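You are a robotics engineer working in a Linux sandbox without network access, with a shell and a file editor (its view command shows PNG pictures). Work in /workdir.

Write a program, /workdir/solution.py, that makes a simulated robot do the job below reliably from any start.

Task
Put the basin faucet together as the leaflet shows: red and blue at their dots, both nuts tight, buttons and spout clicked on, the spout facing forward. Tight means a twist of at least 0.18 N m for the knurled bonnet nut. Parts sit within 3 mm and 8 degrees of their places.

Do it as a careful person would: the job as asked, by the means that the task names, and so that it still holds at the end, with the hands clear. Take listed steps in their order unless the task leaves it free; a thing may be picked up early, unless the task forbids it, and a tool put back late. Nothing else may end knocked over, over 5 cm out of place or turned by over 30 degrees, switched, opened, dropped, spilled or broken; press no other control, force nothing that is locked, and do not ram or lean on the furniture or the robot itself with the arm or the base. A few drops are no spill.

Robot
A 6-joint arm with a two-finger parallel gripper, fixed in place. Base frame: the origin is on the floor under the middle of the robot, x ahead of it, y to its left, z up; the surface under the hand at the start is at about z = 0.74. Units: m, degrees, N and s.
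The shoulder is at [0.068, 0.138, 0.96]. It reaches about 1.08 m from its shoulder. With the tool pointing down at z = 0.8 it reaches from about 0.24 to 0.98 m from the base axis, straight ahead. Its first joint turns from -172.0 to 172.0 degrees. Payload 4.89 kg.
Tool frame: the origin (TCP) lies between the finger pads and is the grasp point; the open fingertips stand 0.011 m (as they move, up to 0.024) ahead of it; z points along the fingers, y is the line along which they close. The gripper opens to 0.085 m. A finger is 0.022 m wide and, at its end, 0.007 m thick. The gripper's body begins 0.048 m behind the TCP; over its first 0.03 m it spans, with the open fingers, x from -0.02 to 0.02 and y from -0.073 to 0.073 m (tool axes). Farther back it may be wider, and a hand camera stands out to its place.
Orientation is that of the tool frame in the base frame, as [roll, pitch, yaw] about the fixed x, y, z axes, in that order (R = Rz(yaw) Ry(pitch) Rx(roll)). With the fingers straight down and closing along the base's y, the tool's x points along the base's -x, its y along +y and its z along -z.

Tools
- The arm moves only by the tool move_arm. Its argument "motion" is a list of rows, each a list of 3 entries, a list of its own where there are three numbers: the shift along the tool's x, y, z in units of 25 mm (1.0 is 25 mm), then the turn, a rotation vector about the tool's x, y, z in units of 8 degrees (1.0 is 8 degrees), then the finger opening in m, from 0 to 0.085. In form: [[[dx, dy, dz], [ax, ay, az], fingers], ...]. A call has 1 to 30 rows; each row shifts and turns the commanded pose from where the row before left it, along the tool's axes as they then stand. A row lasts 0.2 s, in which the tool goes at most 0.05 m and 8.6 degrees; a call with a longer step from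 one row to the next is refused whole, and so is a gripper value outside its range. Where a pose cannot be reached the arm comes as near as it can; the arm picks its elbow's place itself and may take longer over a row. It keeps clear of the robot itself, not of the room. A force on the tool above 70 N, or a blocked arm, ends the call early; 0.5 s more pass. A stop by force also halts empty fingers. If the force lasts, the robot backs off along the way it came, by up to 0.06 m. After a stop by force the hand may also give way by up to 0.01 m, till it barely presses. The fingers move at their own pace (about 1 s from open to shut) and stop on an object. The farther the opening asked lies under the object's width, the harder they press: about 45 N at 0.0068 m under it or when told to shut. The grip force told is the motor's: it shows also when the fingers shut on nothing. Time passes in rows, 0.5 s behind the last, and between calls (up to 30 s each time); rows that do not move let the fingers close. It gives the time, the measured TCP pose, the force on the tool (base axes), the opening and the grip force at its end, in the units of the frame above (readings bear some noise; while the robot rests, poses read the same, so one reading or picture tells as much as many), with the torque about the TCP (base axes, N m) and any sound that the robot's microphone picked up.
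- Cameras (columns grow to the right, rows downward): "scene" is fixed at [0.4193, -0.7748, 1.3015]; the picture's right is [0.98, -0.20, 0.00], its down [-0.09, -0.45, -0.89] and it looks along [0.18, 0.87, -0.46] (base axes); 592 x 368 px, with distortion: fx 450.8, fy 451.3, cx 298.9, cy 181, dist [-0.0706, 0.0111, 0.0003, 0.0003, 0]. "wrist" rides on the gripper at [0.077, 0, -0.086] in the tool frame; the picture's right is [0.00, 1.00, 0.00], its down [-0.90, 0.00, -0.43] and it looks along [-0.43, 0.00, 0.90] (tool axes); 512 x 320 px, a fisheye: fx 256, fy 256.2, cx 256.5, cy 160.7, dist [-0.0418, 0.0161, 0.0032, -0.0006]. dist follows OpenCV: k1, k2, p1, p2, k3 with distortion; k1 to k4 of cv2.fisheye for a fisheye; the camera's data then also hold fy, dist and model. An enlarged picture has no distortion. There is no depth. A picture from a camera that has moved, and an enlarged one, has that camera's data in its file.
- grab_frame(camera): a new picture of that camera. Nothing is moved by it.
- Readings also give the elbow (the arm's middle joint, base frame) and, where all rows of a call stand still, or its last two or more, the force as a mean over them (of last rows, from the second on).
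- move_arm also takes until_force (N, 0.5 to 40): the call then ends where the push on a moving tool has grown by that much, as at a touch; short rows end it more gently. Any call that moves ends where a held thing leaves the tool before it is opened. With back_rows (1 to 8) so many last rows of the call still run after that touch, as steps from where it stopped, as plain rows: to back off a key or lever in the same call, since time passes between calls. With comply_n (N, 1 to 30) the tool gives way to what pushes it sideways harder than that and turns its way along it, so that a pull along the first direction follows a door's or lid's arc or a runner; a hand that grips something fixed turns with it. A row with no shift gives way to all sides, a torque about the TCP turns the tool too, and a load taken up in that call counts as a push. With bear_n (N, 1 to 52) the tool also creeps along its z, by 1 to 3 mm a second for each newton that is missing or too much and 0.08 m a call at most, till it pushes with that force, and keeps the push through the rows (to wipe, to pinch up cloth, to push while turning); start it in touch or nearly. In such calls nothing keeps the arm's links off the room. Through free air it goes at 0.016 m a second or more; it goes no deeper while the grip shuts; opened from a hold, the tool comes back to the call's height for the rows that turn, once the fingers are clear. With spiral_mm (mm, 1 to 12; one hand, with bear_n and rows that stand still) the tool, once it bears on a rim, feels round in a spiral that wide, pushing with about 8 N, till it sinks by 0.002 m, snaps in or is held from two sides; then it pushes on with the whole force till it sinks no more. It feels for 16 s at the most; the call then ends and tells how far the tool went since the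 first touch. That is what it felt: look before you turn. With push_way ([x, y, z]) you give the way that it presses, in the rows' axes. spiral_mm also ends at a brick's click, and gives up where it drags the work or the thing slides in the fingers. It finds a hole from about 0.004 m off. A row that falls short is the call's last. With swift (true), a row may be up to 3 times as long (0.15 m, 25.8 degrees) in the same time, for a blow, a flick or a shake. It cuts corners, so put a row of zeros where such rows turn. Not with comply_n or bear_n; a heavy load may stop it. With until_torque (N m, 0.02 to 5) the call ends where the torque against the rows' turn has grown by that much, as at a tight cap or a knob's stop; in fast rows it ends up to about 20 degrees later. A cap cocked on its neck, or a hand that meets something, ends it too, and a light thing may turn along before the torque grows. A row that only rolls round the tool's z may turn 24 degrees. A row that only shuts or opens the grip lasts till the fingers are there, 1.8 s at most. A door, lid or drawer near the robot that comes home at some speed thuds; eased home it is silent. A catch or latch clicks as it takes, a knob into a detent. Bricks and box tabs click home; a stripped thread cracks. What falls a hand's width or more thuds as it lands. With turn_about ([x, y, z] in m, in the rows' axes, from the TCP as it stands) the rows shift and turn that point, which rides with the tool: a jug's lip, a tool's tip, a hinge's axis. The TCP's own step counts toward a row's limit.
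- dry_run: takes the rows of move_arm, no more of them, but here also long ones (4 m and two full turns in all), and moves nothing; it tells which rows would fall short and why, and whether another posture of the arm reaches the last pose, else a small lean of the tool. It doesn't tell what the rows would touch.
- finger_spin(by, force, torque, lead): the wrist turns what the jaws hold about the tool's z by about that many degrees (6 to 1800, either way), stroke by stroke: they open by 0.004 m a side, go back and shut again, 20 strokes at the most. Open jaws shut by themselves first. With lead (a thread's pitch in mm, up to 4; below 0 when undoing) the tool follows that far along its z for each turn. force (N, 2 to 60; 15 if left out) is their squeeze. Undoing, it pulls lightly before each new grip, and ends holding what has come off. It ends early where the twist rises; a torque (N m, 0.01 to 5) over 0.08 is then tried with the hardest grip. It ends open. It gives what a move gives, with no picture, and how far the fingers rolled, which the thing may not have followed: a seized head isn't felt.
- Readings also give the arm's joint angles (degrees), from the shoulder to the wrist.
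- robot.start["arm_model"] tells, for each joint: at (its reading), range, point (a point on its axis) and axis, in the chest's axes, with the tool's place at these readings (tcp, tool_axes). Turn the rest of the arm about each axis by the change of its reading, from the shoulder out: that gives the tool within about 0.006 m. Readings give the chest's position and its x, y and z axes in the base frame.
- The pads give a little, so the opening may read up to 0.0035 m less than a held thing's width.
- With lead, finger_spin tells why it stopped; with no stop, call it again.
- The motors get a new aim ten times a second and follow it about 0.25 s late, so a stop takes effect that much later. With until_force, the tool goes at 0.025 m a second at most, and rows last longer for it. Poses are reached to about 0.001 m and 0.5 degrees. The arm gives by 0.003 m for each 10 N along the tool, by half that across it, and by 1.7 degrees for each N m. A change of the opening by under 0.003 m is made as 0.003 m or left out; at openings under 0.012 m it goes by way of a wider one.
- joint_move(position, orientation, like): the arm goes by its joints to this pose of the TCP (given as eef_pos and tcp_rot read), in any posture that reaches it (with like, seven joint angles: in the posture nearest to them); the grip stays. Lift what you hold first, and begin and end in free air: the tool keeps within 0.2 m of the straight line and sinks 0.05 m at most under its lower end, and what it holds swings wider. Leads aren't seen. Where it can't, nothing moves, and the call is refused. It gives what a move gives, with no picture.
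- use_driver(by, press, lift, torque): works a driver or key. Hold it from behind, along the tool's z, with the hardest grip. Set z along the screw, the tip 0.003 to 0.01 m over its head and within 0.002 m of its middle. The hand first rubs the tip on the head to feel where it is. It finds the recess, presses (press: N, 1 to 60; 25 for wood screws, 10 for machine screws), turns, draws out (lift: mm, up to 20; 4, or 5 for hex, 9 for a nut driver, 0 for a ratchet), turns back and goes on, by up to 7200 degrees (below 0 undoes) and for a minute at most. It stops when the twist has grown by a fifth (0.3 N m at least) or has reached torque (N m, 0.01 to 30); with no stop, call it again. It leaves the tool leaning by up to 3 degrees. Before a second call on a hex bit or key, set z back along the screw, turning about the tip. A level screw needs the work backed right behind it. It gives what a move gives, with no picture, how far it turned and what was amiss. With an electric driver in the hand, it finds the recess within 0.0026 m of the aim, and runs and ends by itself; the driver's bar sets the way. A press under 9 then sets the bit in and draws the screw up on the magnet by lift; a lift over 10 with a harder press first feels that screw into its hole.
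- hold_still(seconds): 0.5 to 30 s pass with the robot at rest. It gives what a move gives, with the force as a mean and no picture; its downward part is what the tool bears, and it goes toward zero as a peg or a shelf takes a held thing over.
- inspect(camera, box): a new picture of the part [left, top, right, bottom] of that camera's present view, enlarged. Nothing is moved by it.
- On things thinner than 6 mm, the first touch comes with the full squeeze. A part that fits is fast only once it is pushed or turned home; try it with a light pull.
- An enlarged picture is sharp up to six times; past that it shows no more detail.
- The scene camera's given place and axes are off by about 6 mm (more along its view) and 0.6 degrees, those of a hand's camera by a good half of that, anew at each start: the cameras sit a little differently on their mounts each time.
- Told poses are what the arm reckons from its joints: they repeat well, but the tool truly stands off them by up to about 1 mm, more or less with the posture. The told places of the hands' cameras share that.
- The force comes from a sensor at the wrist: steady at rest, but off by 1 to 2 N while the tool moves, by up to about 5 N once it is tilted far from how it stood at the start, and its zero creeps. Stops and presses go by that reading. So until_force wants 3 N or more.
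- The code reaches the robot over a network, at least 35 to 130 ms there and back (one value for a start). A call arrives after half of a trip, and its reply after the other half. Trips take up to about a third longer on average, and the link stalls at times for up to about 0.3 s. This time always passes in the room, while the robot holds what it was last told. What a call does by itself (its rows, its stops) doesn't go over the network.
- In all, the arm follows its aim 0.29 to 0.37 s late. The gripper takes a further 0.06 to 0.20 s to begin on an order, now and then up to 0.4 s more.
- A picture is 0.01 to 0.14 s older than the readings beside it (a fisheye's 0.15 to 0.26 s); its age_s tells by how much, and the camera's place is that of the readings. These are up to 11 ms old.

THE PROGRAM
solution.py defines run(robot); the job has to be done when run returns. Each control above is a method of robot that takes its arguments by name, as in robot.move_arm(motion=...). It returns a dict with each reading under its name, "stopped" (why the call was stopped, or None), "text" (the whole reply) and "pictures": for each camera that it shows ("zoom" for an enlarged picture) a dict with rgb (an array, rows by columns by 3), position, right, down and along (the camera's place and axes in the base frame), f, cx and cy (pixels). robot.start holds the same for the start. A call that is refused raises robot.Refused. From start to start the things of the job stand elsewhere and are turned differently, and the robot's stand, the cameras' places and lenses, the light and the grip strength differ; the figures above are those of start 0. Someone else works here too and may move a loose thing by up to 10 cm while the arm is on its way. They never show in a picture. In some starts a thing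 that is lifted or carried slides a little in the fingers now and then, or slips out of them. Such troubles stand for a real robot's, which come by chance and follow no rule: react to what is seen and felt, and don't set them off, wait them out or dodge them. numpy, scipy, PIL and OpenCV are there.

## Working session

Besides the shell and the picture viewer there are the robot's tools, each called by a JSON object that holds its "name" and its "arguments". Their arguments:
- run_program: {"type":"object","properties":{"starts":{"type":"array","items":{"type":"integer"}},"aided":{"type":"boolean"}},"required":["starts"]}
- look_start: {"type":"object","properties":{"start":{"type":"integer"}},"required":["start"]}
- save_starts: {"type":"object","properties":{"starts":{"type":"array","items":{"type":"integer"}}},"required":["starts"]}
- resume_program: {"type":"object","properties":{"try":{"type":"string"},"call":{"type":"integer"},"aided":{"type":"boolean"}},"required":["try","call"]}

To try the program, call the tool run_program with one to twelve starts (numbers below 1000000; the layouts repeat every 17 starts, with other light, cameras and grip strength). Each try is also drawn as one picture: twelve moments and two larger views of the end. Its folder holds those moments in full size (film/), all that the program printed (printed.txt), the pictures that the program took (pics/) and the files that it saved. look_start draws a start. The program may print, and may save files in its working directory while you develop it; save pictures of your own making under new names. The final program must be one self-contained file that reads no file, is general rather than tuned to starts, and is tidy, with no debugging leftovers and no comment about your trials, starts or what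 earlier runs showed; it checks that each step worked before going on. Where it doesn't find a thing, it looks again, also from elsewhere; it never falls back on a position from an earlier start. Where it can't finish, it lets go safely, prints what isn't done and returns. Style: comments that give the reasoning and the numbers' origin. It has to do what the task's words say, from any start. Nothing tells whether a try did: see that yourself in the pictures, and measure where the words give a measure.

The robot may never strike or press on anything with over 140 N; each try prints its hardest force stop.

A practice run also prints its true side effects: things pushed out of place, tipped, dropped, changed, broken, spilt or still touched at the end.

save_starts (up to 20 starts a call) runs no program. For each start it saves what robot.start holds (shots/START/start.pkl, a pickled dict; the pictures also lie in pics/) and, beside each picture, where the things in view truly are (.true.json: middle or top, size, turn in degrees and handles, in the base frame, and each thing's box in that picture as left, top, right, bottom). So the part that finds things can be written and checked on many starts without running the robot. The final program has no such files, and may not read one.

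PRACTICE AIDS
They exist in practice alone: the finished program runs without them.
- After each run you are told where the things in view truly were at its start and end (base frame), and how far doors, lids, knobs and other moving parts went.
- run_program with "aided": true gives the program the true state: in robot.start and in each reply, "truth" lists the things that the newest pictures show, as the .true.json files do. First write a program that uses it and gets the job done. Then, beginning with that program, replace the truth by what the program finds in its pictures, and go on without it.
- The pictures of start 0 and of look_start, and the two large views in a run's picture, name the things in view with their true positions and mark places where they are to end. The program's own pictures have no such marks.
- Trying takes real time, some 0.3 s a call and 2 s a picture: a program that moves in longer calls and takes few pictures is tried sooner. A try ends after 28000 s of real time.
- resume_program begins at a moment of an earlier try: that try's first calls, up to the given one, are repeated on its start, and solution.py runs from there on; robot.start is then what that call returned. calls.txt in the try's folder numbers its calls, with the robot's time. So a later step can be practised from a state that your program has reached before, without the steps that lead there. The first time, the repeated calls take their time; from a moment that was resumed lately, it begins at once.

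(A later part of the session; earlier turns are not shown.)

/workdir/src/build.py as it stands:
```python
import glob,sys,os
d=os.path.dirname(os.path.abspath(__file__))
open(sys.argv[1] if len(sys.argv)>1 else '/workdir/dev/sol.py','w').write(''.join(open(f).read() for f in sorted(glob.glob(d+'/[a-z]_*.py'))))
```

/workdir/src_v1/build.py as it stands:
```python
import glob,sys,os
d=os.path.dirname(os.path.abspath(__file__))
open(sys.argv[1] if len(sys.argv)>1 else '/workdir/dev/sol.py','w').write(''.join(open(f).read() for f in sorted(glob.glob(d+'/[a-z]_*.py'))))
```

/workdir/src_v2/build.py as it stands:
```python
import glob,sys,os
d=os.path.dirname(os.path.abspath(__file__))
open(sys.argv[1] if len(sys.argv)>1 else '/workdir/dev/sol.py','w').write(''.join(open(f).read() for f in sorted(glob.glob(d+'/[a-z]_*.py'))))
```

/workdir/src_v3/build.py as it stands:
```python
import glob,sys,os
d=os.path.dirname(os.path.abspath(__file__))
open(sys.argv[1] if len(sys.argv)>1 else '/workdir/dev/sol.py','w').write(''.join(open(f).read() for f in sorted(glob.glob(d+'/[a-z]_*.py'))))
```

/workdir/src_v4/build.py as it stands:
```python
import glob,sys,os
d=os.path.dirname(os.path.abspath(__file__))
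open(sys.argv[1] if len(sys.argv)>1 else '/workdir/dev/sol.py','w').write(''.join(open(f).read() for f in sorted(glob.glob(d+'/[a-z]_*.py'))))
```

```bash
cd /workdir; cat src/i_job.py; cat dev/tail.py; cat dev/mk.sh
```

```text
# ------------------------------------------------------------------ the job

# Heights of a part's foot over the table, in mm: clear of all that stands at its seat, past
# the last ledge on which it can catch on its way down, the most that passes for home, and home.
Heights = namedtuple("Heights", "clear entered passable home")
Step = namedtuple("Step", "name place heights finish")

# Push fits take 45 N at most, and 52 N is all that the arm can bear on them with. The
# arm is a spring that lets fly when a fit gives way, so the push grows in small steps.
PUSHES = (12, 19, 26, 33, 40, 46, 52, 52)


class Assembly:
    """The leaflet's steps: each is tried till a look at the result bears it out."""

    def __init__(self, robot):
        self.arm = Arm(robot)
        self.world = World(self.arm.kinematics)
        self.scout = Scout(self.arm, self.world)
        self.hands = Hands(self.arm, self.world, self.scout)
        self.silent = set()

    def steps(self):
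        base = self.world.things["base"]
        views = self.scout.look_round(carry(base.pose, np.r_[0, DOTS[0][1], 21] * MM), 0.26, 2)
        dots = [square(carry(base.pose, np.r_[dot, 21] * MM), 3 * MM, MM) for dot in DOTS]
        redness = [paint_share(views, dot, RED).mean() - paint_share(views, dot, BLUE).mean() for dot in dots]
        if abs(redness[0] - redness[1]) < 0.2:
            raise Setback("the red and the blue dot are not to be seen")
        valves = dict(zip(("hot", "cold"), SOCKETS if redness[0] > redness[1] else SOCKETS[::-1]))
        layers = (("cartridge", Heights(66, 49.5, 37.2, 35), self.push_home),
                  ("nut", Heights(104, 52.5, 45.8, 44.4), self.screw_down),
                  ("cover", Heights(104, 32.5, 32, 30), self.leave),
                  ("handle", Heights(104, 75.5, 74.5, 72.8), self.leave),
                  ("button", Heights(106, 93, 92, 90), self.click_on))
        return [*(Step(f"{side} {kind}", socket, heights, finish)
                  for kind, heights, finish in layers for side, socket in valves.items()),
                Step("seal", POST, Heights(72, 62, 36.5, 34.5), self.push_over),
                Step("spout", POST, Heights(72, 50, 45, 42.5), self.swing_and_click),
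                Step("lift rod", GUIDE, Heights(66, 38, 34.5, 32), self.leave)]

    def seat(self, step):
        """The part's pose at home. The spout's x, and so its nozzle, points to the base's front."""
        return self.world.things["base"].pose @ shift(np.r_[step.place, step.heights.home] * MM) @ turn(Z, -90)

    def seats(self, step):
        """The poses at which the part may be put on, each with a cost."""
        part = KIT[step.name]
        if part is SPOUT:
            # It swivels till it clicks, so it may go on askew if the hand needs the room beside a valve.
            return [(self.seat(step) @ turn(Z, yaw), abs(yaw) / 300) for yaw in range(-50, 51, 10)]
        return [(self.seat(step) @ yaw, 0) for yaw in yaws(360, part.period or 30)]

    def is_on(self, step):
        """Whether the part has been put on its seat, home or not."""
        body = self.world.things[step.name]
        # The fingertips would skid off a seal that is at all askew.
        aside, tilt = (1.8, 8) if body.shape is SEAL else (6, 12)
        return (np.linalg.norm((body.pose - self.seat(step))[:2, 3]) < aside * MM and angle(body.pose[:3, 2], Z) < tilt
                and height_of(body.pose) < step.heights.clear - 6)

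    def locate(self, step):
        """Make sure where the part is. If it was last at its seat, it is sought on that first."""
        world, name = self.world, step.name
        last = world.things[name].pose[:3, 3] if name in world.things else world.last_seen.get(name, np.zeros(3))
        if not (np.linalg.norm((last - self.seat(step)[:3, 3])[:2]) < 0.03 and self.inspect(step)):
            self.scout.locate(name)

    def bring(self, step):
        """Put the part on its seat from wherever it lies, and keep hold of it."""
        name, part, hands = step.name, KIT[step.name], self.hands
        # What lies upside down and far away has to be set aside three times.
        for _ in range(4):
            self.locate(step)
            if self.is_on(step):
                return
            body = self.world.things[name]
            plan = upright(body) and hands.plan(name, working_grips(part), self.seats(step))
            if not plan and part in (SPOUT, ROD):
                plan = hands.plan(name, other_grips(part, [body.pose, self.seat(step)]), self.seats(step))
            if plan:
                hands.close_on(name, plan.grip)
                hands.lift(plumb=plan.grip.working and part is not SPOUT)
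                hands.hover(plan.goal, (step.heights.clear - step.heights.home) * MM)
                return self.work_down(step)
            hands.set_aside(name)
        raise Setback("it could not be brought into a good grip")

    def work_down(self, step):
        """Lower the held part. Where it stops, push lightly, then feel round for the way in, then rock it."""
        arm, hands = self.arm, self.hands
        if arm.held.shape is SEAL:
            # Its hole is squeezed too narrow for the post, so it is only set on the post's tip, 59 mm up.
            arm.feel(shift((59 - height_of(hands.held_pose())) * MM * Z) @ arm.aim, 4, 2 * MM)
            return
        spiral = functools.partial(arm.bear, 10, spiral_mm=3)
        remedies = [lambda: arm.bear(10), spiral, spiral, lambda: self.rock(2), spiral, lambda: self.rock(3), spiral]
        while True:
            way = max(height_of(hands.held_pose()) - step.heights.home + 6, 3)
            if not arm.feel(shift(-way * MM * Z) @ arm.aim, 4, 2 * MM):
                raise Setback("it finds nothing to rest on")
            if height_of(hands.held_pose()) < step.heights.entered:
                return
            if not remedies:
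                raise Setback("it does not go on")
            remedies.pop(0)()
            arm.unload()

    def rock(self, degrees):
        """Bear on the held part while it is tilted and twisted to and fro about its foot."""
        foot = self.hands.held_pose()[:3, 3]
        turns = [turn(axis, side * degrees) for side in (1, -1) for axis in (X, Y, 1.5 * Z)] + [np.eye(4)]
        self.arm.bear(12, [about(foot, rock) @ self.arm.aim for rock in turns for _ in range(3)])

    def release(self, step):
        self.hands.let_go(step.name)
        if not (self.inspect(step) and self.is_on(step)):
            raise Setback("it did not stay on its seat")

    def hold(self, step):
        """Have the part, which is on its seat, in the working grip and as far down as it goes freely."""
        arm, hands = self.arm, self.hands
        if arm.held and hands.grip.working:
            return
        if arm.held:
            self.release(step)
        body = self.world.things[step.name]
        plan = hands.plan(step.name, working_grips(body.shape), [(body.pose, 0)])
        if not plan:
            raise Setback("there is no room to take hold of it")
        hands.close_on(step.name, plan.grip)
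        self.work_down(step)

    def press(self, done):
        """Bear down ever harder till it is done, and a step harder to be sure."""
        arm, width, sure = self.arm, self.arm.width, False
        for force in PUSHES:
            arm.bear(force)
            if "passed its limit" in str(arm.reply["stopped"]) or arm.width > width + 1.4 * MM:
                raise Setback("the fingers are slipping off it")
            if sure:
                break
            sure = done()
        arm.unload()

    def touch_top(self, step, top, width):
        """Set the empty fingertips, width apart, on the part's top, which lies so many mm over its foot."""
        self.world.things[step.name] = Body(KIT[step.name], self.seat(step))
        # The fingers pass closer to the post than a plan allows, so they are planned for a little wider.
        grips = from_above(top * MM, width + 3 * MM, 15, [(width + 3 * MM, 0)])
        plan = self.hands.plan(step.name, grips, [(self.seat(step), 0)])
        if not plan:
            raise Setback("there is no room to press on it")
        self.hands.touch(self.seat(step), plan.grip._replace(opening=width))

    # The ways to finish a step. Each begins with the part on its seat.

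    def leave(self, step):
        """Covers, handles and the rod just rest in their places."""
        if not self.arm.held:
            self.hold(step)
        self.hands.let_go(step.name)

    def push_home(self, step):
        """The pads slip at some 20 N; the fingertips then push on the cartridge's neck, 37 mm over its foot."""
        self.hold(step)
        self.press(lambda: height_of(self.arm.fingertips()) < step.heights.home + 37.5)
        self.hands.let_go(step.name, self.seat(step))

    def screw_down(self, step):
        """0.25 N m leaves a good margin over the 0.18 asked for. The thread has three turns of 1.75 mm."""
        arm = self.arm
        self.hold(step)
        self.world.things[step.name], arm.held = Body(NUT, self.seat(step)), None
        for _ in range(4):
            arm.note(arm.robot.finger_spin(by=1080, force=15, torque=0.25, lead=1.75), resync=True)
            if stopped := arm.reply["stopped"]:
                break
        arm.opening = arm.width
        self.hands.withdraw()
        if "rose to the torque" not in str(stopped):
            raise Setback("it does not get tight")

    def click_on(self, step):
        if self.arm.held:
            self.release(step)
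        self.touch_top(step, 10.8, 0)
        self.press(lambda: self.arm.clicked)
        self.hands.withdraw()
        self.demand_click(step)

    def push_over(self, step):
        """As the fingers ease off, the seal rounds out and centres itself; they then straddle the post."""
        arm = self.arm
        if arm.held:
            seal, arm.held = arm.held, None
            arm.grip(0.029)
            arm.feel(shift(-3 * MM * Z) @ arm.aim, 4, 1 * MM)
            arm.held = seal
            self.release(step)
        self.touch_top(step, 8, 0.021)
        arm.bear(15)
        # A millimetre off centre, it hangs on the post's bevel however hard it is pressed.
        if height_of(arm.fingertips()) > 64:
            arm.bear(15, spiral_mm=2)
            self.hands.withdraw()
            self.touch_top(step, 8, 0.021)
        self.press(lambda: height_of(arm.fingertips()) < step.heights.home + 10)
        self.hands.withdraw()

    def swing_and_click(self, step):
        """Once it has clicked the spout no longer swivels, so it is turned to the front first."""
        arm, hands, seat = self.arm, self.hands, self.seat(step)
        self.hold(step)
        # It hangs a little askew on its post, too, which would jam it.
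        now = hands.held_pose()
        goal = pose(seat[:3, :3], np.r_[seat[:2, 3], now[2, 3]])
        arm.follow(paced(lambda share: blend(now, goal, share) @ inverse(now) @ arm.aim, 2 * MM),
                   steer=False, until_force=25)
        self.press(lambda: arm.clicked)
        hands.let_go(step.name, seat)
        self.demand_click(step)

    def demand_click(self, step):
        """A click moves a part by only 2 mm, too little to be sure of by eye, so a silent one gets a second go."""
        if self.arm.clicked:
            return
        if step.name not in self.silent:
            self.silent.add(step.name)
            raise Setback("it has not clicked")
        print(f"No click was heard from the {step.name}, though it was pressed twice with all force.")

    def inspect(self, step):
        """Look at the part's seat from several sides. Tells whether it is there, and if so notes how it lies."""
        world, seat, part = self.world, self.seat(step), KIT[step.name]
        others = world.others(step.name)
        views = self.scout.look_round(carry(seat, part.middle) + 0.01 * Z, 2 * part.radius + 0.04,
                                      5 if part is SPOUT else 3, others)
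        heights = (0, 5) if part is SPOUT else (0, 2, 5, 9, 14, 19, 24)
        guesses = [Body(part, shift(high * MM * Z) @ seat @ yaw) for high in heights for yaw in yaws(part.period or 1, 7.5)]
        guesses.sort(key=lambda guess: -quality(views, guess, others))
        found = best_fit(views, guesses[:8], others, freedom((1, 1, 3), (3, 3, 10)), (8 if part is SPOUT else 3) * MM)
        if part is SPOUT:
            found = best_fit(views, [found[1]], others, ANY_WAY, 4 * MM)
        elif part is SEAL or found[0] < SURE:
            level = seat @ turn(Z, skew_of(found[1].pose, seat, part.period))
            tilts = [turn(axis, degrees) for axis in circle(1, 1) for degrees in (15, 35)]
            guesses = [Body(part, shift(high * MM * Z) @ level @ tilt) for high in (5, 12, 19, 26) for tilt in tilts]
            found = best_of([found, best_fit(views, guesses, others, ANY_WAY, 4 * MM)])
        if found[0] > LIKELY:
            world.things[step.name] = found[1]
        return found[0] > LIKELY

    def check(self, step):
        """Make sure that the part is home, with a margin to the task's 3 mm and 8 degrees."""
        if not self.inspect(step):
            raise Setback("it is not on its seat")
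        (part, place), seat = self.world.things[step.name], self.seat(step)
        aside = (carry(place, part.middle * Z) - seat[:3, 3])[:2]
        if (np.linalg.norm(aside) > 2.5 * MM or height_of(place) > step.heights.passable
                or angle(place[:3, 2], Z) > 6.5 or abs(skew_of(place, seat, part.period)) > 6.5):
            raise Setback("it does not sit right")

    def mount(self, step):
        self.arm.clicked = False
        for _ in range(8):
            try:
                self.hands.clear(step.name)
                self.bring(step)
                step.finish(step)
                self.check(step)
                self.world.mounted.add(step.name)
                return print(f"The {step.name} is on.")
            except (Setback, self.arm.robot.Refused) as setback:
                print(f"The {step.name}: {setback}.")
                self.world.last_seen[step.name] = self.arm.fingertips()
        self.hands.clear(step.name)
        raise Setback(f"the {step.name} could not be put on")

    def work(self):
        self.scout.open_up()
        for step in self.steps():
            self.mount(step)


def run(robot):
    assembly = Assembly(robot)
    try:
        assembly.work()
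    except (Setback, robot.Refused) as trouble:
        print(f"Stopped: {trouble}. Not done:", ", ".join(name for name in KIT if name not in assembly.world.mounted))


# ---- development tail
import pickle, time, traceback, os
np.set_printoptions(precision=2, suppress=True, linewidth=200)
_LOG, _TRUTH, _CTX, _JOB, _CALLS = [], {}, [], [], [0]
_NAMES = {id(v): k.split()[-1] for k, v in KIT.items()} | {id(BASE): 'base', id(REST): 'rest'}
def _fmt(x):
    if isinstance(x, Body):
        s = f"<{_NAMES.get(id(x.shape))} {(x.middle()-[0,0,TABLE])*1e3} up{x.pose[2,2]:.2f} yaw{heading(x.pose[:3,0]):.0f}"
        T = [t for n, L in _TRUTH.items() for t in L if {'cartridge':'cartridge','rod':'rod','rest':'rest','spout':'faucet spout'}.get(_NAMES.get(id(x.shape)), _NAMES.get(id(x.shape), '?')) in n]
        if T: s += f" err{min((((carry(x.pose, np.array([0.0485, 0, 0.052])) if x.shape is SPOUT else x.middle())-t['centre'])*1e3 for t in T), key=np.linalg.norm).round(1)}"
        return s + ">"
    if isinstance(x, Plan): return f"Plan({x.cost:.2f} w{x.grip.opening} {'work' if x.grip.working else 'other'} {untwist(x.grip.pose)[:3]*1e3} z{x.grip.pose[:3,2]})"
    if isinstance(x, Step): return x.name
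    if isinstance(x, (float, np.floating)): return f"{x:.3g}"
    if isinstance(x, tuple) and len(x) == 2: return f"({_fmt(x[0])},{_fmt(x[1])})"
    if isinstance(x, (str, bool, int, np.bool_)): return str(x)
    return ''
def _trace(owner, name, after=None, quiet=False):
    f = getattr(owner, name) if owner else globals()[name]
    def g(*a, **k):
        _CTX.append(name + ':' + ','.join(filter(None, map(_fmt, a)))[:40]); t0 = time.process_time(); n0 = len(_LOG)
        try: r = f(*a, **k)
        finally: label = _CTX.pop()
        arm = _JOB[0].arm
        if not quiet: print(f"{arm.reply['time_s']:6.1f} #{_CALLS[0]} p{len(_LOG)} {' '*len(_CTX)}{label} -> {_fmt(r)} {after(_JOB[0], *a) if after else ''}", flush=True)
        return r
    setattr(owner, name, g) if owner else globals().__setitem__(name, g)
def _state(j, *a):
    arm = j.arm; s = f"F{arm.force} w{arm.width} g{arm.reply['finger_force']} {'CLICKED' * arm.clicked} {(arm.reply['stopped'] or '')[8:50]}"
    if arm.held and 'base' in j.world.things: s = f"held@{carry(inverse(j.world.things['base'].pose), (arm.tool @ arm.held.pose)[:3,3])*1e3} " + s
    else: s = f"tip {(arm.tool[2,3]-TABLE-fingertip(arm.width))*1e3:.1f} " + s
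    return s
def _held(j, *a):
    h = j.arm.held
    return f"{untwist(h.pose)[:3]*1e3} axis{h.pose[:3,2]*57.3} {_fmt(h.at(j.arm.tool @ h.pose))}"
_trace(Scout, 'find_base', lambda j, *a: f"{untwist(j.world.things['base'].pose)[[0,1,5]]*[1e3,1e3,57.3]} mount {untwist(j.scout.lens.mount)*1e3}")
_trace(Scout, 'search', lambda j, s, v, n, *a: _fmt(j.world.things.get(n)))
_trace(Scout, 'confirm', lambda j, s, n: _fmt(j.world.things.get(n)))
_trace(Hands, 'plan'); _trace(Hands, 'close_on', _held); _trace(Hands, 'check_held', _held); _trace(Hands, 'set_aside'); _trace(Hands, 'let_go', quiet=True)
_trace(Arm, 'feel', _state); _trace(Arm, 'bear', _state); _trace(Arm, 'unload', _state)
for _n in ('refit', 'find_spout', 'base_guess'): _trace(None, _n, quiet=_n == 'refit')
_bf = best_fit
def best_fit(*a, **k):
    r = _bf(*a, **k)
    c = [x.split(':')[0] for x in _CTX]
    if c and (c[-1] in ('close_on', 'inspect', 'check_held') or c[-2:] == ['confirm', 'refit']): print('            fit', c[-1], _fmt(r))
    return r
_trace(Assembly, 'inspect', lambda j, s, st: f"{untwist(inverse(j.seat(st)) @ j.world.things[st.name].pose)*[1e3,1e3,1e3,57.3,57.3,57.3] if st.name in j.world.things else None}")
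_trace(Assembly, 'screw_down', _state); _trace(Hands, 'clear', quiet=True)
_pic = Arm.picture
def _picture(self, *a):
    z = _pic(self, *a); j = _JOB[0]
    _LOG.append(dict(z, rgb=cv2.imencode('.png', z['rgb'], [cv2.IMWRITE_PNG_COMPRESSION, 3])[1], tool=self.tool, w=round(self.width, 3), ctx=list(_CTX), truth={k: list(v) for k, v in _TRUTH.items()}, t=self.reply['time_s'],
                     things={k: b.pose for k, b in j.world.things.items()}, held=self.held and self.held.pose, lens=j.scout.lens and (j.scout.lens.mount, j.scout.lens.green)))
    return z
Arm.picture = _picture
class _Robot:
    def __init__(s, r): s.r, s.start, s.Refused = r, r.start, r.Refused
    def __getattr__(s, n):
        def call(**k):
            r = getattr(s.r, n)(**k); _CALLS[0] += 1
            new = {}
            for t in r.get('truth') or []: new.setdefault(t['name'], []).append(t)
            if n == 'inspect':
                for k_, L in new.items():
                    old = [o for o in _TRUTH.get(k_, []) if all(np.linalg.norm(np.subtract(o['centre'], t['centre'])) > 0.03 for t in L)]
                    _TRUTH[k_] = L + old[:3]
            if n == 'finger_spin': print('            spin', r['eef_pos'], r.get('fingers rolled'), r['stopped'], r.get('heard'))
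            elif r.get('heard') or (r.get('stopped') and 'as much as was asked' not in r['stopped']): print('            !!', n, r.get('heard'), r['stopped'])
            return r
        return call
_mount = Assembly.mount
def _dump(self, name):
    w = self.world
    pickle.dump(dict(last_seen=dict(w.last_seen), things={k: b.pose for k, b in w.things.items()}, mounted=set(w.mounted), table={k: (v.astype(np.float32) if v.dtype == float else v) for k, v in w.table.__dict__.items()}, lens=(self.scout.lens.mount, self.scout.lens.green), start=self.arm.robot.start, call=_CALLS[0]),
                open(f"state_{name.replace(' ', '_')}.pkl", 'wb'))
def _mount2(self, step):
    _dump(self, step.name)
    print(f"==== {step.name} #{_CALLS[0]} cpu {time.process_time():.0f}")
    return _mount(self, step)
Assembly.mount = _mount2
_init = Assembly.__init__
def _init2(self, robot): _JOB.append(self); _init(self, robot)
Assembly.__init__ = _init2
def _shape(n): return {'base': BASE, 'rest': REST}.get(n) or KIT[n]
def _load(j, S):
    w = j.world; w.things = {k: Body(_shape(k), p) for k, p in S['things'].items()}; w.mounted = S['mounted']; w.last_seen = S.get('last_seen', {})
    w.table = Table.__new__(Table); w.table.__dict__ = S['table']; j.scout.lens = Lens(S['lens'][1]); j.scout.lens.mount = S['lens'][0]
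_run = run
import builtins
_SAID = []; _OUT = open('trace.txt', 'w')
def print(*a, **k):
    t = ' '.join(map(str, a))
    if (t.startswith('The ') and not t.endswith('is on.')) or t.startswith('Stopped') or t.startswith('Traceback'): _SAID.append(t[-110:])
    _OUT.write(t + '\n'); _OUT.flush()
def run(robot):
    r = _Robot(robot)
    try:
        if not _STATE and not _HOOK: _run(r)
        else:
            S = pickle.load(open(_STATE, 'rb')) if _STATE else None
            j = Assembly.__new__(Assembly)
            if S:
                now = r.start; r.start = S['start']; j.__init__(r); j.arm.note(now, resync=True); j.arm.opening = min(j.arm.width, 0.085); _load(j, S); _CALLS[0] = S['call']
            else: j.__init__(r); j.scout.open_up()
            if _HOOK: _HOOK(j)
            else:
                for step in j.steps():
                    if step.name not in j.world.mounted: j.mount(step)
    except Exception: traceback.print_exc(); print(traceback.format_exc()[-900:])
    for i in range(0, len(_LOG), 80): pickle.dump(_LOG[i:i+80], open(f'log{i//80}.pkl', 'wb'))
    builtins.print('; '.join(_SAID)[-600:])
    builtins.print(f"END mounted {len(_JOB[0].world.mounted)} t {_JOB[0].arm.reply['time_s']} calls {_CALLS[0]} pics {len(_LOG)} cpu {time.process_time():.0f}")
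_HOOK = _STATE = None
#!/bin/bash
# mk.sh [extra.py] : dev build with tail
cd /workdir; python3 src/build.py; cat dev/sol.py dev/tail.py $1 > solution.py; python3 -m py_compile solution.py && python3 -m pyflakes dev/sol.py 2>/dev/null; wc -l dev/sol.py
```

```bash
cd /workdir; cat src/c_vision.py src/d_search.py
```

```text
# ------------------------------------------------------------------ vision

# Where each paint lies in the plane of log(red / green) and log(blue / green),
# counted from the table's own colour so that the light's cast drops out. Light
# and shade stretch each paint from a point to a line.
PAINT_LINES = {GREEN: ((-0.15, 0.02), (0.02, 0)), GREY: ((0.02, 0.21), (0.25, 0.02)),
               WOOD: ((0.38, -0.1), (0.56, -0.4)), BRASS: ((0.22, -0.45), (0.5, -1.4)),
               RED: ((0.95, 0), (1.5, 0)), BLUE: ((-0.2, 0.45), (-0.6, 0.66))}


def tones(rgb, blur):
    """Log brightness and the two log colour ratios of each pixel."""
    logs = np.log(cv2.GaussianBlur(rgb.astype(np.float32), (0, 0), blur) + 4)
    return np.dstack([logs.mean(2), logs[..., 0] - logs[..., 1], logs[..., 2] - logs[..., 1]])


def table_colour(pictures):
    """The colour ratios of the table: the most common among the greenish pixels."""
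    ratios = np.vstack([tones(p["rgb"], 1)[::4, ::4, 1:].reshape(-1, 2) for p in pictures])
    ratios = ratios[(ratios < -0.04).all(1)]
    colour = np.median(ratios, 0)
    for _ in range(4):
        colour = ratios[np.linalg.norm(ratios - colour, axis=1) < 0.06].mean(0)
    return colour


def camera_pose(picture):
    axes = np.column_stack([picture[key] for key in ("right", "down", "along")])
    return pose(Rotation.from_matrix(axes).as_matrix(), picture["position"])


class Lens:
    """What the pictures of the hand camera share: its error of mounting and its colour cast."""

    def __init__(self, green):
        self.mount, self.green = np.eye(4), green


class View:
    """An enlarged picture, which is a plain pinhole picture, with the hand that shows in it."""

    def __init__(self, picture, lens, tool, width):
        self.told, self.lens = camera_pose(picture), lens
        self.f, self.centre = picture["f"], np.array([picture["cx"], picture["cy"]])
        self.size = np.array(picture["rgb"].shape[1::-1])
        self.hand = Body(Shape(gripper(round(width + 0.002, 3)).solids[:-2]), tool)
        # Chrome often differs from the table in colour alone, so colour counts double.
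        self.tones = tones(picture["rgb"], 0.8) * np.float32([1, 2, 2])
        smooth = tones(picture["rgb"], 1.1)
        ratios, gaps = smooth[..., 1:] - np.float32(lens.green), []
        for a, b in np.float32(list(PAINT_LINES.values())):
            share = np.clip((ratios - a) @ (b - a) / ((b - a) @ (b - a)), 0, 1)
            gaps.append(np.linalg.norm(ratios - a - share[..., None] * (b - a), axis=2))
        self.paint = np.uint8(list(PAINT_LINES))[np.argmin(gaps, 0)]
        # Black rubber is about a third as bright as the table; what is tinged green may be mere shadow.
        green = self.paint == GREEN
        level = np.median(smooth[green, 0] if green.any() else smooth[..., 0])
        self.paint[(self.paint & (GREEN | GREY) > 0) & (smooth[..., 0] < level - 0.55 - 0.15 * green)] |= BLACK
        coarse = np.stack(np.meshgrid(*(spaced(0, size, 6) for size in self.size)), -1)
        depth = self.hand.cast(self.eye, self.rays(coarse.reshape(-1, 2)), 1.5 * MM)[0]
        hidden = np.uint8(np.isfinite(depth)).reshape(coarse.shape[:2])
        self.paint[cv2.resize(hidden, self.size, interpolation=cv2.INTER_NEAREST) > 0] = 0

    @property
    def pose(self):
        return self.told @ self.lens.mount

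    @property
    def eye(self):
        return self.pose[:3, 3]

    def pixels(self, points):
        local = carry(inverse(self.pose), points)
        return self.centre + self.f * local[..., :2] / np.maximum(local[..., 2:], 1e-3)

    def rays(self, pixels):
        return unit(np.c_[(pixels - self.centre) / self.f, np.ones(len(pixels))]) @ self.pose[:3, :3].T

    def within(self, pixels):
        return ((pixels >= 1) & (pixels <= self.size - 2)).all(-1)

    def shows(self, points, others):
        """Which points lie in the picture, clear of the hand and of the other bodies."""
        rays = points - self.eye
        depth = first_hit([self.hand, *others], self.eye, unit(rays), 1 * MM)
        return self.within(self.pixels(points)) & (depth > np.linalg.norm(rays, axis=1) - 2 * MM)

    def paint_at(self, points):
        """The paint bits that the picture shows at these points; 0 outside it or behind the hand."""
        pixels = self.pixels(points)
        column, row = np.moveaxis(np.clip(pixels + 0.5, 0, self.size - 1).astype(int), -1, 0)
        return self.paint[row, column] * self.within(pixels)


def paint_template(view, body, others):
    """Points on a body and on the table round it, with the paints that they should show."""
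    eye, middle, shape = view.eye, body.middle(), body.shape
    step = max(shape.grain, shape.radius / 40)
    ticks = spaced(-shape.radius - 4 * step, shape.radius + 4 * step, step)
    grid = np.stack(np.meshgrid(ticks, ticks, [0]), -1).reshape(-1, 3)
    rays = unit(middle + grid @ axes_along(unit(middle - eye)).T - eye)
    depth, solid = body.cast(eye, rays)
    hit = np.isfinite(depth)
    points = eye + rays[hit] * depth[hit, None]
    normals, hollow = shape.surface(carry(inverse(body.pose), points), solid[hit])
    normals = normals @ body.pose[:3, :3].T
    mirrored = rays[hit, 2] - 2 * (rays[hit] * normals).sum(1) * normals[:, 2]
    paints = shape.paint[solid[hit]]
    telling = (paints > 0) & ~hollow & ((paints != GREY) | (mirrored > 0.2)) & view.shows(points, others)
    gap = cv2.distanceTransform(np.uint8(~hit).reshape(len(ticks), -1), cv2.DIST_L2, 3).ravel()
    rim = rays[(gap > 1.5) & (gap < 3.5)]
    rim = eye + rim[np.isinf(first_hit(others, eye, rim, 2 * MM))] * np.linalg.norm(middle - eye)
    return np.vstack([points[telling], rim]), np.r_[paints[telling], np.full(len(rim), GREEN)]


def paint_match(views, body, others, shifts=np.zeros((1, 3))):
    """How well the colours fit the body, from 0 to 1, for each of these shifts of it.

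    Every paint of the body has to fit, however little there is of it, and so has
    the table round it: the result is the geometric mean over them. A paint that
    can't be seen at all counts against the body, unseen table doesn't.
    """
    groups = [GREEN, *sorted(set(body.shape.paint) - {0})]
    good, count = np.ones((len(groups), len(shifts))), np.full((len(groups), len(shifts)), 4.0)
    good[0] = 4
    for view in views:
        points, paints = paint_template(view, body, others)
        for index, paint in enumerate(groups):
            some = points[paints == paint]
            seen = view.paint_at(some[::len(some) // 80 + 1, None] + shifts)
            weight = len(some) / max(1, len(seen))
            count[index] += weight * (seen > 0).sum(0)
            good[index] += weight * (seen & paint > 0).sum(0)
    return np.exp(np.log(good / count).mean(0))


def edge_samples(view, body, others, reach):
    """The body's visible edges and the steps of tone that the picture shows across them.

    Returns the points, the direction across each, and for each a row of offsets
    up to reach with the strength (0 to 1) of a step at that offset.
    """
    eye = view.eye
    found = body.shape.edges(carry(inverse(body.pose), eye))
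    points = carry(body.pose, np.vstack([points for points, _ in found]))
    ways = np.vstack([ways for _, ways in found]) @ body.pose[:3, :3].T
    rays, depth = unit(points - eye), np.linalg.norm(points - eye, axis=1)
    across = np.cross(ways, rays)
    keep = ((np.linalg.norm(across, axis=1) > 0.3) & view.shows(points, others)
            & (body.cast(eye, rays, -0.4 * MM)[0] > depth - 1 * MM))
    points, ways, across = points[keep], ways[keep], unit(across[keep])
    if not keep.any():
        return points, across, np.zeros((0, 1)), np.zeros((0, 1))
    step = max(depth.mean() / view.f, reach / 14)
    offsets = np.arange(-round(reach / step) - 2, round(reach / step) + 3) * step
    # Three rows side by side along the edge: steps that run another way wash out.
    profile = 0
    for along in (-0.7 * MM, 0, 0.7 * MM):
        row = (points + along * ways)[:, None] + offsets[:, None] * across[:, None]
        profile += cv2.remap(view.tones, np.float32(view.pixels(row)), None, cv2.INTER_LINEAR,
                             borderMode=cv2.BORDER_REPLICATE) / 3
    rise = np.linalg.norm(profile[:, 2:] - profile[:, :-2], axis=2)
    left, peak, right = rise[:, :-2], rise[:, 1:-1], rise[:, 2:]
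    summit = (peak > left) & (peak >= right)
    between = summit * (left - right) / np.minimum(2 * (left - 2 * peak + right), -1e-6)
    # A step of 0.08, some four times the grain of a poor picture, counts half.
    return points, across, offsets[2:-2] + between * step, summit * peak ** 2 / (peak ** 2 + 0.08 ** 2)


def edge_match(views, body, others):
    """The share of the body's visible edges that the pictures bear out."""
    support = [[]]
    for view in views:
        _, _, offsets, strength = edge_samples(view, body, others, 1.5 * MM)
        spread = np.hypot(0.3 * MM, 0.7 * np.linalg.norm(body.middle() - view.eye) / view.f)
        support.append((strength * np.exp(-0.5 * (offsets / spread) ** 2)).max(1))
    return np.concatenate(support).sum() / (sum(map(len, support)) + 10)


def freedom(shifts, turns, axes=np.eye(3)):
    """The ways in which a fit may move a body: how far (mm, degrees) along and about these axes."""
    scales = np.r_[np.multiply(shifts, MM), np.radians(turns)]
    return (np.kron(np.eye(2), axes) * scales)[:, scales > 0]


ON_TABLE = freedom((5, 5, 0), (0, 0, 10))
ANY_WAY = freedom((5, 5, 5), (10, 10, 10))


def fit(views, body, others, free, reach, mount_free=np.zeros((6, 0))):
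    """Move the body, by about reach at most, till its edges lie on those of the pictures.

    Chrome and threads show many false edges. So each point is drawn to all steps
    near it, the less the farther they are, and that nearness narrows round by round.
    With mount_free the camera's mounting is fitted too, on the body and on the
    open pads: only things at two distances tell a tilt of it from a shift.
    """
    if not views:
        return body
    lens = views[0].lens
    last = np.hypot(0.15 * MM, 0.6 * np.mean([np.linalg.norm(body.middle() - v.eye) / v.f for v in views]))
    total = np.zeros(free.shape[1] + mount_free.shape[1])
    for spreads in np.geomspace(max(reach / 2, last), last, 16).reshape(4, 4):
        middle, rows = body.middle(), []
        pads = [(view, Body(PADS, view.hand.pose)) for view in views[:3] if mount_free.size]
        for view, subject in [(view, body) for view in views] + pads:
            points, across, offsets, strength = edge_samples(view, subject, others, 2.5 * spreads[0])
            moved = np.c_[across, np.cross(points - middle, across)] @ free * (subject is body)
            local, normal = carry(inverse(view.pose), points), across @ view.pose[:3, :3]
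            slopes = np.c_[moved, -np.c_[normal, np.cross(local, normal)] @ mount_free]
            rows.append((slopes, offsets, strength))
        change = 0 * total
        for spread in spreads:
            # The points' errors are far from independent, so each counts a tenth
            # against the wish to move no farther than free suggests.
            matrix, vector = np.eye(len(total)), -total
            for slopes, offsets, strength in rows:
                pull = strength * np.exp(-0.5 * ((offsets - (slopes @ change)[:, None]) / spread) ** 2)
                pull *= 0.1 / spread ** 2 / (pull.sum(1, keepdims=True) + 0.2)
                matrix += slopes.T * pull.sum(1) @ slopes
                vector = vector + slopes.T @ (pull * offsets).sum(1)
            change = np.linalg.solve(matrix, vector)
        total += change
        own, mount = np.split(change, [free.shape[1]])
        body = body.at(about(middle, twist(free @ own)) @ body.pose)
        lens.mount = lens.mount @ twist(mount_free @ mount)
    return body


# ------------------------------------------------------------ finding things

CELL = 4 * MM  # the maps of the table have cells this wide


def square(centre, reach, step=CELL):
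    """A level grid of points round a centre, as rows by columns by 3."""
    ticks = np.arange(-round(reach / step), round(reach / step) + 1) * step
    return centre + np.stack(np.meshgrid(ticks, ticks, [0]), -1)[:, :, 0]


def disc(diameter):
    cells = int(diameter / CELL) | 1
    return cv2.getStructuringElement(cv2.MORPH_ELLIPSE, (cells, cells))


def paint_share(views, points, paint):
    """For each point, the share of the views that show this paint there."""
    seen = np.array([view.paint_at(points) for view in views])
    return np.float32((seen & paint > 0).sum(0) / ((seen > 0).sum(0) + 0.5))


def footprint(bodies, grid, margin):
    """Which cells of a grid lie under the bodies, or within margin of that."""
    mask = np.zeros(grid.shape[:2], np.uint8)
    for body in bodies:
        for solid in body.shape.corners.reshape(-1, 8, 3):
            cells = (carry(body.pose, solid) - grid[0, 0])[:, :2] / CELL
            cv2.fillConvexPoly(mask, cv2.convexHull(np.int32(cells.round())), 1)
    return cv2.dilate(mask, disc(2 * margin)) > 0


def peaks(score, grid, apart, count):
    """The best points of a map that lie so far apart, down to a quarter of the very best."""
    score, found = score.copy(), []
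    least = max(score.max() / 4, 0.02)
    while len(found) < count and score.max() > least:
        found.append(grid[np.unravel_index(score.argmax(), score.shape)])
        score[np.linalg.norm(grid - found[-1], axis=-1) < apart] = 0
    return found


def patches(views, grid, paint, size, allowed, count):
    """Where patches of a paint, about size across, lie on the grid's level."""
    share = paint_share(views, grid, paint) * allowed
    inner, outer = (cv2.GaussianBlur(share, (0, 0), factor * size / CELL) for factor in (0.3, 1))
    return peaks((inner - outer) * allowed, grid, 0.8 * size, count)


def best_views(views, point, count=5):
    """The views that show a point, those that show it largest first."""
    showing = [view for view in views if view.paint_at(point)]
    return sorted(showing, key=lambda view: np.linalg.norm(point - view.eye) / view.f)[:count]


def best_shift(views, body, others, shifts):
    """The body at the shift where the colours fit best, and how well they do."""
    scores = paint_match(views, body, others, shifts)
    # The top is flat where colour can't tell, so take the middle of it.
    top = shifts[scores > 0.99 * scores.max()].mean(0)
    return scores.max(), body.at(shift(top) @ body.pose)


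def resting(shape, attitude, point, floor=TABLE):
    """The shape in that attitude with its middle over a point and its lowest spot on the floor."""
    middle, lowest = carry(attitude, shape.middle), carry(attitude, shape.skin)[:, 2].min()
    return Body(shape, shift([point[0] - middle[0], point[1] - middle[1], floor - lowest]) @ attitude)


def search(views, shape, spots, attitudes, reach, others):
    """Try the attitudes at each spot and up to reach from it; the results, best first."""
    shifts = square(np.zeros(3), reach, max(reach / 10, 1.5 * MM)).reshape(-1, 3)
    found = [best_shift(best_views(views, spot), resting(shape, attitude, spot), others, shifts)
             for spot in spots for attitude in attitudes]
    return sorted(found, key=lambda result: -result[0])


def yaws(span, step):
    return [turn(Z, degrees) for degrees in np.arange(0, span, step)]


def quality(views, body, others):
    """How well the pictures bear a body out, by colours and edges together; 0 to 1.

    A pose that lies deeper in the table than a fit can err counts for less.
    """
    sunk = TABLE - body.skin()[::5, 2].min()
    likeness = np.sqrt(paint_match(views, body, others)[0] * edge_match(views, body, others))
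    return likeness * np.interp(sunk / body.shape.grain, (1, 10), (1, 0))


# A thing that is where the model has it scores 0.5 to 0.9, and look-alikes stay under 0.5. Wide
# views show small parts poorly, so there even a faint likeness is worth a closer look.
FAINT, LIKELY, SURE = 0.31, 0.45, 0.6


def best_of(results):
    """The best among pairs of a quality and a body."""
    return max(results, key=lambda result: result[0], default=(0, None))


def best_fit(views, guesses, others, free, reach):
    """Fit each guess; the quality and the body of the best."""
    fitted = [fit(views, guess, others, free, reach) for guess in guesses]
    return best_of((quality(views, body, others), body) for body in fitted)


def upright(body):
    return body.pose[2, 2] > np.cos(np.radians(12))


def refit(views, guesses, others, reach=3 * MM):
    """Like best_fit for guesses of one attitude; what rests on the table is kept so unless it clearly leans."""
    if abs(guesses[0].skin()[:, 2].min() - TABLE) > 0.3 * MM:
        return best_fit(views, guesses, others, ANY_WAY, reach)
    level = best_fit(views, guesses, others, ON_TABLE, reach)
    if upright(level[1]) and not FAINT < level[0] < SURE:
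        return level
    leaning = best_fit(views, [level[1]], others, ANY_WAY, reach)
    return leaning if leaning[0] > level[0] + 0.12 else level


def lying(part):
    """A part's attitudes on its side. A thin end dips to the table; the cartridge also balances on its body."""
    dips = (-3.9,) if part is ROD else (0, 10.5) if part in CARTRIDGE.values() else (0,)
    return [turn(Y, 90 + dip) for dip in dips]


def find_part(views, part, spots, others, fallen):
    """The quality and the body of the best fit of a small part at any of the spots."""
    groups = [] if part is ROD else [yaws(part.period or 1, 15)]
    if fallen:
        groups += [[yaw @ attitude @ turn(Z, 45) for yaw in yaws(360, 20)] for attitude in lying(part)]
        groups += [[turn(X, 180)]] * (part in TELLTALES)
    found = []
    for spot, attitudes in itertools.product(spots, groups):
        near = best_views(views, spot)
        guesses = search(near, part, [spot], attitudes, max(0.012, 0.8 * part.radius * fallen), others)
        if guesses[0][0] > 0.25:
            # Colour tells little about the turn of a square stem, so the edges have to choose among several.
            score, body = refit(near, [body for _, body in guesses[:3:2] + guesses[1::3][:2]], others)
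            # Two things can't be in one place: such a find is the part's twin, or a shadow on something.
            shared = max((other.distance(body.skin()[::5]) < 0.5 * MM).mean() for other in others)
            found.append((score * np.interp(shared, (0.1, 0.5), (1, 0.3)), body))
    return best_of(found)


def spun(body):
    return [body.at(body.pose @ yaw) for yaw in yaws(body.shape.period or 1, 15)]


def flipped(body):
    return body.at(body.pose @ about(body.shape.middle, turn(X, 180)))


def ends_swapped(views, body, others):
    """Whether the pictures have a part's telltale hole at the other end than the body has."""
    def evidence(twin):
        rim = Body(TELLTALES[body.shape], twin.pose)
        # Along the axis a hole that goes through shows from either end, so only slanting views count.
        slanting = [view for view in views if 20 < angle(view.eye - rim.middle(), rim.middle() - twin.middle()) < 70]
        level = freedom((5, 5, 0), (0, 0, 0), twin.pose[:3, :3])
        # A rim that is there scores over 0.7, mere reflections under 0.4; an unseen end ranks between.
        return max((edge_match([view], fit([view], rim, others, level, 1.5 * MM), others) for view in slanting),
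                   default=0.55)
    return body.shape in TELLTALES and evidence(flipped(body)) > evidence(body)


def find_rest(views, table, others):
    spots = patches(views, table.grid + 0.012 * Z, WOOD, 0.08, table.top & ~footprint(others, table.grid, 0.01), 2)
    guesses = search(views, REST, spots, yaws(360, 15), 0.06, others)
    return best_fit(views, [body for _, body in guesses[:3]], others, ON_TABLE, 0.01)


def base_guess(views, table):
    """The base, from two patches of brass on wood that lie as far apart as its sockets."""
    wood = cv2.blur(paint_share(views, table.grid + 0.02 * Z, WOOD), (25, 25)) > 0.1
    spots = patches(views, table.grid + 0.045 * Z, BRASS, 0.026, table.top & wood, 12)
    return best_of(result for left, right in itertools.permutations(spots, 2)
                   if abs(np.linalg.norm(right - left) - (SOCKETS[1][0] - SOCKETS[0][0]) * MM) < 0.02
                   for result in search(views, BASE, [(left + right) / 2],
                                        [turn(Z, heading(right - left) + more) for more in (-3, 0, 3)], 0.012, []))


def calibrate(views, base):
    """Fit the base together with the camera's mounting, which is off by about 3 mm and 0.3 degrees."""
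    # The colours tell how far each view sees the base aside: what turns with the hand is the camera's share.
    slopes, asides = [], []
    for view in views:
        across = view.pose[:3, :2].T
        seen = best_shift([view], base, [], square(np.zeros(3), 0.015, MM).reshape(-1, 3)[:, :2] @ across)[1]
        slopes.append(np.c_[across[:, :2], -np.eye(2)])
        asides.append(across @ (seen.middle() - base.middle()))
    own, mount = np.linalg.lstsq(np.vstack(slopes), np.concatenate(asides), rcond=None)[0].reshape(2, 2)
    base, views[0].lens.mount = base.at(shift([*own, 0]) @ base.pose), views[0].lens.mount @ shift([*mount, 0])
    for reach in (5 * MM, 3 * MM, 1.5 * MM):
        base = fit(views, base, [], ON_TABLE, reach, freedom((3, 3, 3), (0.4, 0.4, 0.4)))
    return base


def grey_streaks(views, points, others):
    """For each point of a lattice, the share of the views that show a narrow grey streak there."""
    grey, seen = np.zeros((2, *points.shape[:3]), np.float32)
    for view in views:
        # Grey areas much wider than the tube are the leaflet, the plate or a cover; they tell nothing.
        size = int(0.034 * view.f / np.linalg.norm(points.mean((0, 1, 2)) - view.eye)) | 1
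        dull = np.float32((view.paint & GREY > 0) | (view.paint == 0))
        kernel = cv2.getStructuringElement(cv2.MORPH_ELLIPSE, (size + 8, size + 8))
        telling = (cv2.dilate(np.uint8(cv2.blur(dull, (size, size)) > 0.85), kernel) == 0) & (view.paint > 0)
        # The streak lies on the tube's upper side, some 5 mm over its axis.
        pixels = np.float32(view.pixels(points + 5 * MM * Z)).reshape(-1, points.shape[2], 2)
        for total, layer in ((grey, dull * telling), (seen, np.float32(telling))):
            layer = cv2.GaussianBlur(layer, (0, 0), size / 10)
            total += cv2.remap(layer, pixels, None, cv2.INTER_LINEAR).reshape(total.shape)
    volume = grey / np.maximum(seen, 3)
    for body in others:
        near = np.linalg.norm(points - body.middle(), axis=-1) < body.shape.radius
        volume[near] *= body.distance(points[near]) > 5 * MM
    return volume


def spout_guesses(views, table, centre, others, count):
    """Poses of the spout, which may lie any way up, in which its tube runs through grey streaks."""
    points = square(np.r_[centre[:2], TABLE], 0.22) + np.arange(0, 0.14, CELL)[:, None, None, None] * Z
    # A streak that under a third of the views show counts against a pose; the table does so firmly.
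    volume = grey_streaks(views, points, others) * table.at(table.top, points) - 0.3
    volume[:2] = -1
    stretches = [(s.frame, spaced(-s.half[2], s.half[2], 0.012)) for s in SPOUT.solids if s.half[2] > 3 * MM]
    axis = np.vstack([carry(frame, along[:, None] * Z) for frame, along in stretches] + [[0, 0, 0], [0.098, 0, 0.044]])
    ways = np.vstack([0 * along[:, None] + frame[:3, 2] for frame, along in stretches] + [-Z, -Z])

    def score(rotations, places):
        cells = ((axis - SPAN) @ rotations.swapaxes(-1, -2) + places[..., None, :] - points[0, 0, 0]) / CELL
        column, row, level = np.moveaxis(np.clip(cells + 0.5, 0, np.array(volume.shape[::-1]) - 1).astype(int), -1, 0)
        # Upright stretches mirror the table and tell nothing; the two end faces show when they face up.
        rise = rotations[..., 2, :] @ ways.T
        weights = np.c_[1.05 - rise[:, :-2] ** 2, 2 * np.maximum(rise[:, -2:], 0)]
        afloat = np.maximum(level.min(-1) * CELL - 0.025, 0)
        return (weights * volume[level, row, column]).sum(-1) - 200 * afloat

    # Try many turns about the likeliest points, then let the best of them climb.
    spots = peaks(volume + 0.3, points, 0.012, 60)
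    if not spots:
        return []
    random = np.random.default_rng(0)
    turns = Rotation.random(6000, random).as_matrix()
    rotations = np.vstack([turns[np.argsort(-score(turns, spot))[:10]] for spot in spots])
    places = np.repeat(spots, 10, axis=0)
    scores = score(rotations, places)
    for size in np.geomspace(1, 0.15, 200):
        nudges = random.normal(0, size, (len(places), 6))
        tried = Rotation.from_rotvec(0.15 * nudges[:, :3]).as_matrix() @ rotations, places + 5 * MM * nudges[:, 3:]
        new = score(*tried)
        better = new > scores
        rotations[better], places[better], scores[better] = tried[0][better], tried[1][better], new[better]
    guesses = []
    for index in np.argsort(-scores):
        place = pose(rotations[index], places[index]) @ shift(-SPAN)
        if len(guesses) < count and all(abs(carry(place, axis) - carry(g.pose, axis)).max() > 0.012 for g in guesses):
            guesses.append(Body(SPOUT, place))
    return guesses


def find_spout(views, table, centre, others):
    """The quality and the body of the best fit of the spout near a point."""
    found = best_fit(views, spout_guesses(views, table, centre, others, 10), others, ANY_WAY, 6 * MM)
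    if found[1] is None:
        return found
    # Of a standing spout only the level run shows as a streak, so try every way to hang the rest from that.
    guesses = []
    for flip, swing in itertools.product((0, 180), range(0, 360, 10)):
        guess = found[1].at(found[1].pose @ about(SPAN, turn(Z, flip) @ turn(X, swing)))
        skin = guess.skin()[::7]
        if abs(skin[:, 2].min() - TABLE) < 0.02 and min(body.distance(skin).min() for body in others) > -0.01:
            guesses.append(fit(views, guess, others, ANY_WAY, 12 * MM))
    return best_fit(views, [found[1], *guesses], others, ANY_WAY, 4 * MM)
```

```bash
cd /workdir; cat dev/tr; cat tmp/lib.py; ls runs | tail -30; dev/tr 045_start238 spout | cut -c1-220 | head -80
```

```text
#!/bin/bash
awk "/==== $2/,/==== ${3:-zzz}/" /workdir/runs/$1/trace.txt | sed 's/in row [0-9]*: the force on the tool chang.*//; s/; the commanded pose is now the measured one//; s/  in row 10: it sank.*//' | grep -v "unload:\|it sank and bears" | tr -s ' ' | cut -c1-175
import sys, pickle, os, subprocess
subprocess.run(['python3','/workdir/src/build.py'])
exec(open('/workdir/dev/sol.py').read())
np.set_printoptions(precision=2, suppress=True, linewidth=200)
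def shape_of(n): return {'base': BASE, 'rest': REST}.get(n) or KIT[n]
class FakeRobot:
    def __init__(s, start): s.start = start
    class Refused(Exception): pass
def load_state(run, step):
    S = pickle.load(open(f"/workdir/runs/{run}/state_{step.replace(' ','_')}.pkl", 'rb'))
    j = Assembly(FakeRobot(S['start'])); w = j.world
    w.things = {k: Body(shape_of(k), p) for k, p in S['things'].items()}; w.mounted = S['mounted']
    w.table = Table.__new__(Table); w.table.__dict__ = S['table']; j.scout.lens = Lens(S['lens'][1]); j.scout.lens.mount = S['lens'][0]
    return j
def load_log(run):
    import glob
    L = [e for f in sorted(glob.glob(f"/workdir/runs/{run}/log*.pkl")) for e in pickle.load(open(f, 'rb'))]
    return L
def view_of(e, lens=None):
    if lens is None:
        lens = Lens(e['lens'][1]); lens.mount = e['lens'][0]
    return View(dict(e, rgb=cv2.imdecode(e['rgb'], 1)), lens, e['tool'], e['w'])
def things_of(e): return {k: Body(shape_of(k), p) for k, p in e['things'].items()}
def drawn(e, bodies=(), v=None, colour=(255,0,255), size=400):
    img = cv2.imdecode(e['rgb'], 1).copy(); v = v or view_of(e)
    for b in bodies:
        p = edge_samples(v, b, [], 1e-3)[0]
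        for x, y in v.pixels(p): cv2.circle(img, (int(round(x)), int(round(y))), 0, colour, -1)
    return cv2.resize(img, (size, size), interpolation=cv2.INTER_AREA)
def sheet(imgs, cols=4, out='/workdir/tmp/m.png'):
    imgs = list(imgs); imgs += [imgs[0]*0]*(-len(imgs) % cols)
    cv2.imwrite(out, np.vstack([np.hstack(imgs[i:i+cols]) for i in range(0, len(imgs), cols)])[..., ::-1])
def table_map(j, size=600):
    t = j.world.table; img = np.zeros((*t.bare.shape, 3), np.uint8)
    img[..., 1] = 90*t.bare + 60*t.top; img[..., 0] = (t.rise/0.3*200 + 55*(t.rise > 0)); img[..., 2] = 255*footprint(j.world.others(), t.grid, 0.001)
    return cv2.resize(img[::-1], (size, size), interpolation=cv2.INTER_NEAREST)
039_start214
039_start215
039_start216
040_start212
041_start212
042_start207
042_start208
042_start213
042_start214
042_start215
042_start216
042_start217
042_start218
043_start219
043_start220
043_start221
043_start222
043_start223
043_start226
043_start227
043_start228
044_start227
045_start236
045_start237
045_start238
045_start240
045_start243
045_start244
045_start245
045_start257
==== spout #597 cpu 215
1549.0 #615 p148 find_spout: -> (0.739,<spout [833.37 314.06 56.48] up0.99 yaw101 err[ 0.2 -0.4 0.3]>) 
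1549.0 #615 p148 confirm:spout -> True <spout [833.37 314.06 56.48] up0.99 yaw101 err[ 0.2 -0.4 0.3]>
1549.0 #615 p148 plan:spout -> Plan(0.18 w0.041 work [ 0. 0. 59.92] z[ 0. 0. -1.]) 
 fit close_on (0.839,<spout [833.34 313.66 56.48] up0.99 yaw101 err[ 0.2 -0.8 0.3]>)
1566.5 #619 p149 feel:7 -> False tip 38.2 F[-0.1 -0.6 0.9] w0.0413 g0.0 
1568.8 #620 p149 close_on:spout -> [-0.4 0. 59.46] axis[ 0. 0. -57.3] <spout [833.05 313.99 56.47] up0.99 yaw102 err[-0.1 -0.4 0.3]>
1572.5 #621 p149 feel:14 -> False held@[-26.16 196.29 50.96] F[-0.8 0. -2.2] w0.0227 g34.2 
 fit check_held (0.882,<spout [602.16 216.34 120.6 ] up1.00 yaw171 err[ 0.2 -0.5 -0.6]>)
 fit check_held (0.884,<spout [601.87 216.39 119.86] up1.00 yaw171 err[-0.1 -0.5 -1.4]>)
1579.4 #626 p151 check_held: -> [-0.15 0.01 59.55] axis[ 0. 0. -57.3] <spout [602.16 216.34 120.6 ] up1.00 yaw171 err[ 0.2 -0.5 -0.6]>
1586.8 #628 p151 feel:4,0.002 -> True held@[-0.13 -6.24 43.95] F[-0.3 -0.9 -1. ] w0.0227 g34.5 
The spout: a place is out of reach.
1592.6 #631 p151 feel:14 -> False held@[-1.69 -6.13 92.95] F[-0.7 -0.5 -1.7] w0.0227 g34.3 
The spout: no clear way for the arm.
1597.0 #633 p151 feel:14 -> False held@[ -2.14 -5.84 141.55] F[-0.4 -0.6 -1.8] w0.0227 g35.0 
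The spout: no clear way for the arm.
1601.4 #635 p151 feel:14 -> False held@[ -1.67 -6.04 190.45] F[-0.5 -0.2 -2. ] w0.0227 g34.3 
The spout: no clear way for the arm.
1605.9 #637 p151 feel:14 -> False held@[ -1.87 -6. 239.35] F[-0.1 -0.5 -1.7] w0.0227 g34.6 
The spout: no clear way for the arm.
1610.2 #639 p151 feel:14 -> False held@[ -2.5 -6.07 288.45] F[-0.7 0. -1.6] w0.0227 g34.8 
The spout: no clear way for the arm.
1614.7 #641 p151 feel:14 -> False held@[ -3.12 -5.64 336.95] F[-0.5 -0.3 -2.2] w0.0227 g34.1 
The spout: no clear way for the arm.
1619.1 #643 p151 feel:14 -> False held@[ -3.75 -5.72 385.85] F[-0.6 -0.4 -2.2] w0.0227 g34.2 
The spout: no clear way for the arm.
1623.5 #645 p151 feel:14 -> False held@[ -3.34 -5.7 434.95] F[-1.3 -0.3 -1.6] w0.0227 g33.9 
Stopped: no clear way for the arm. Not done: spout, lift rod
```

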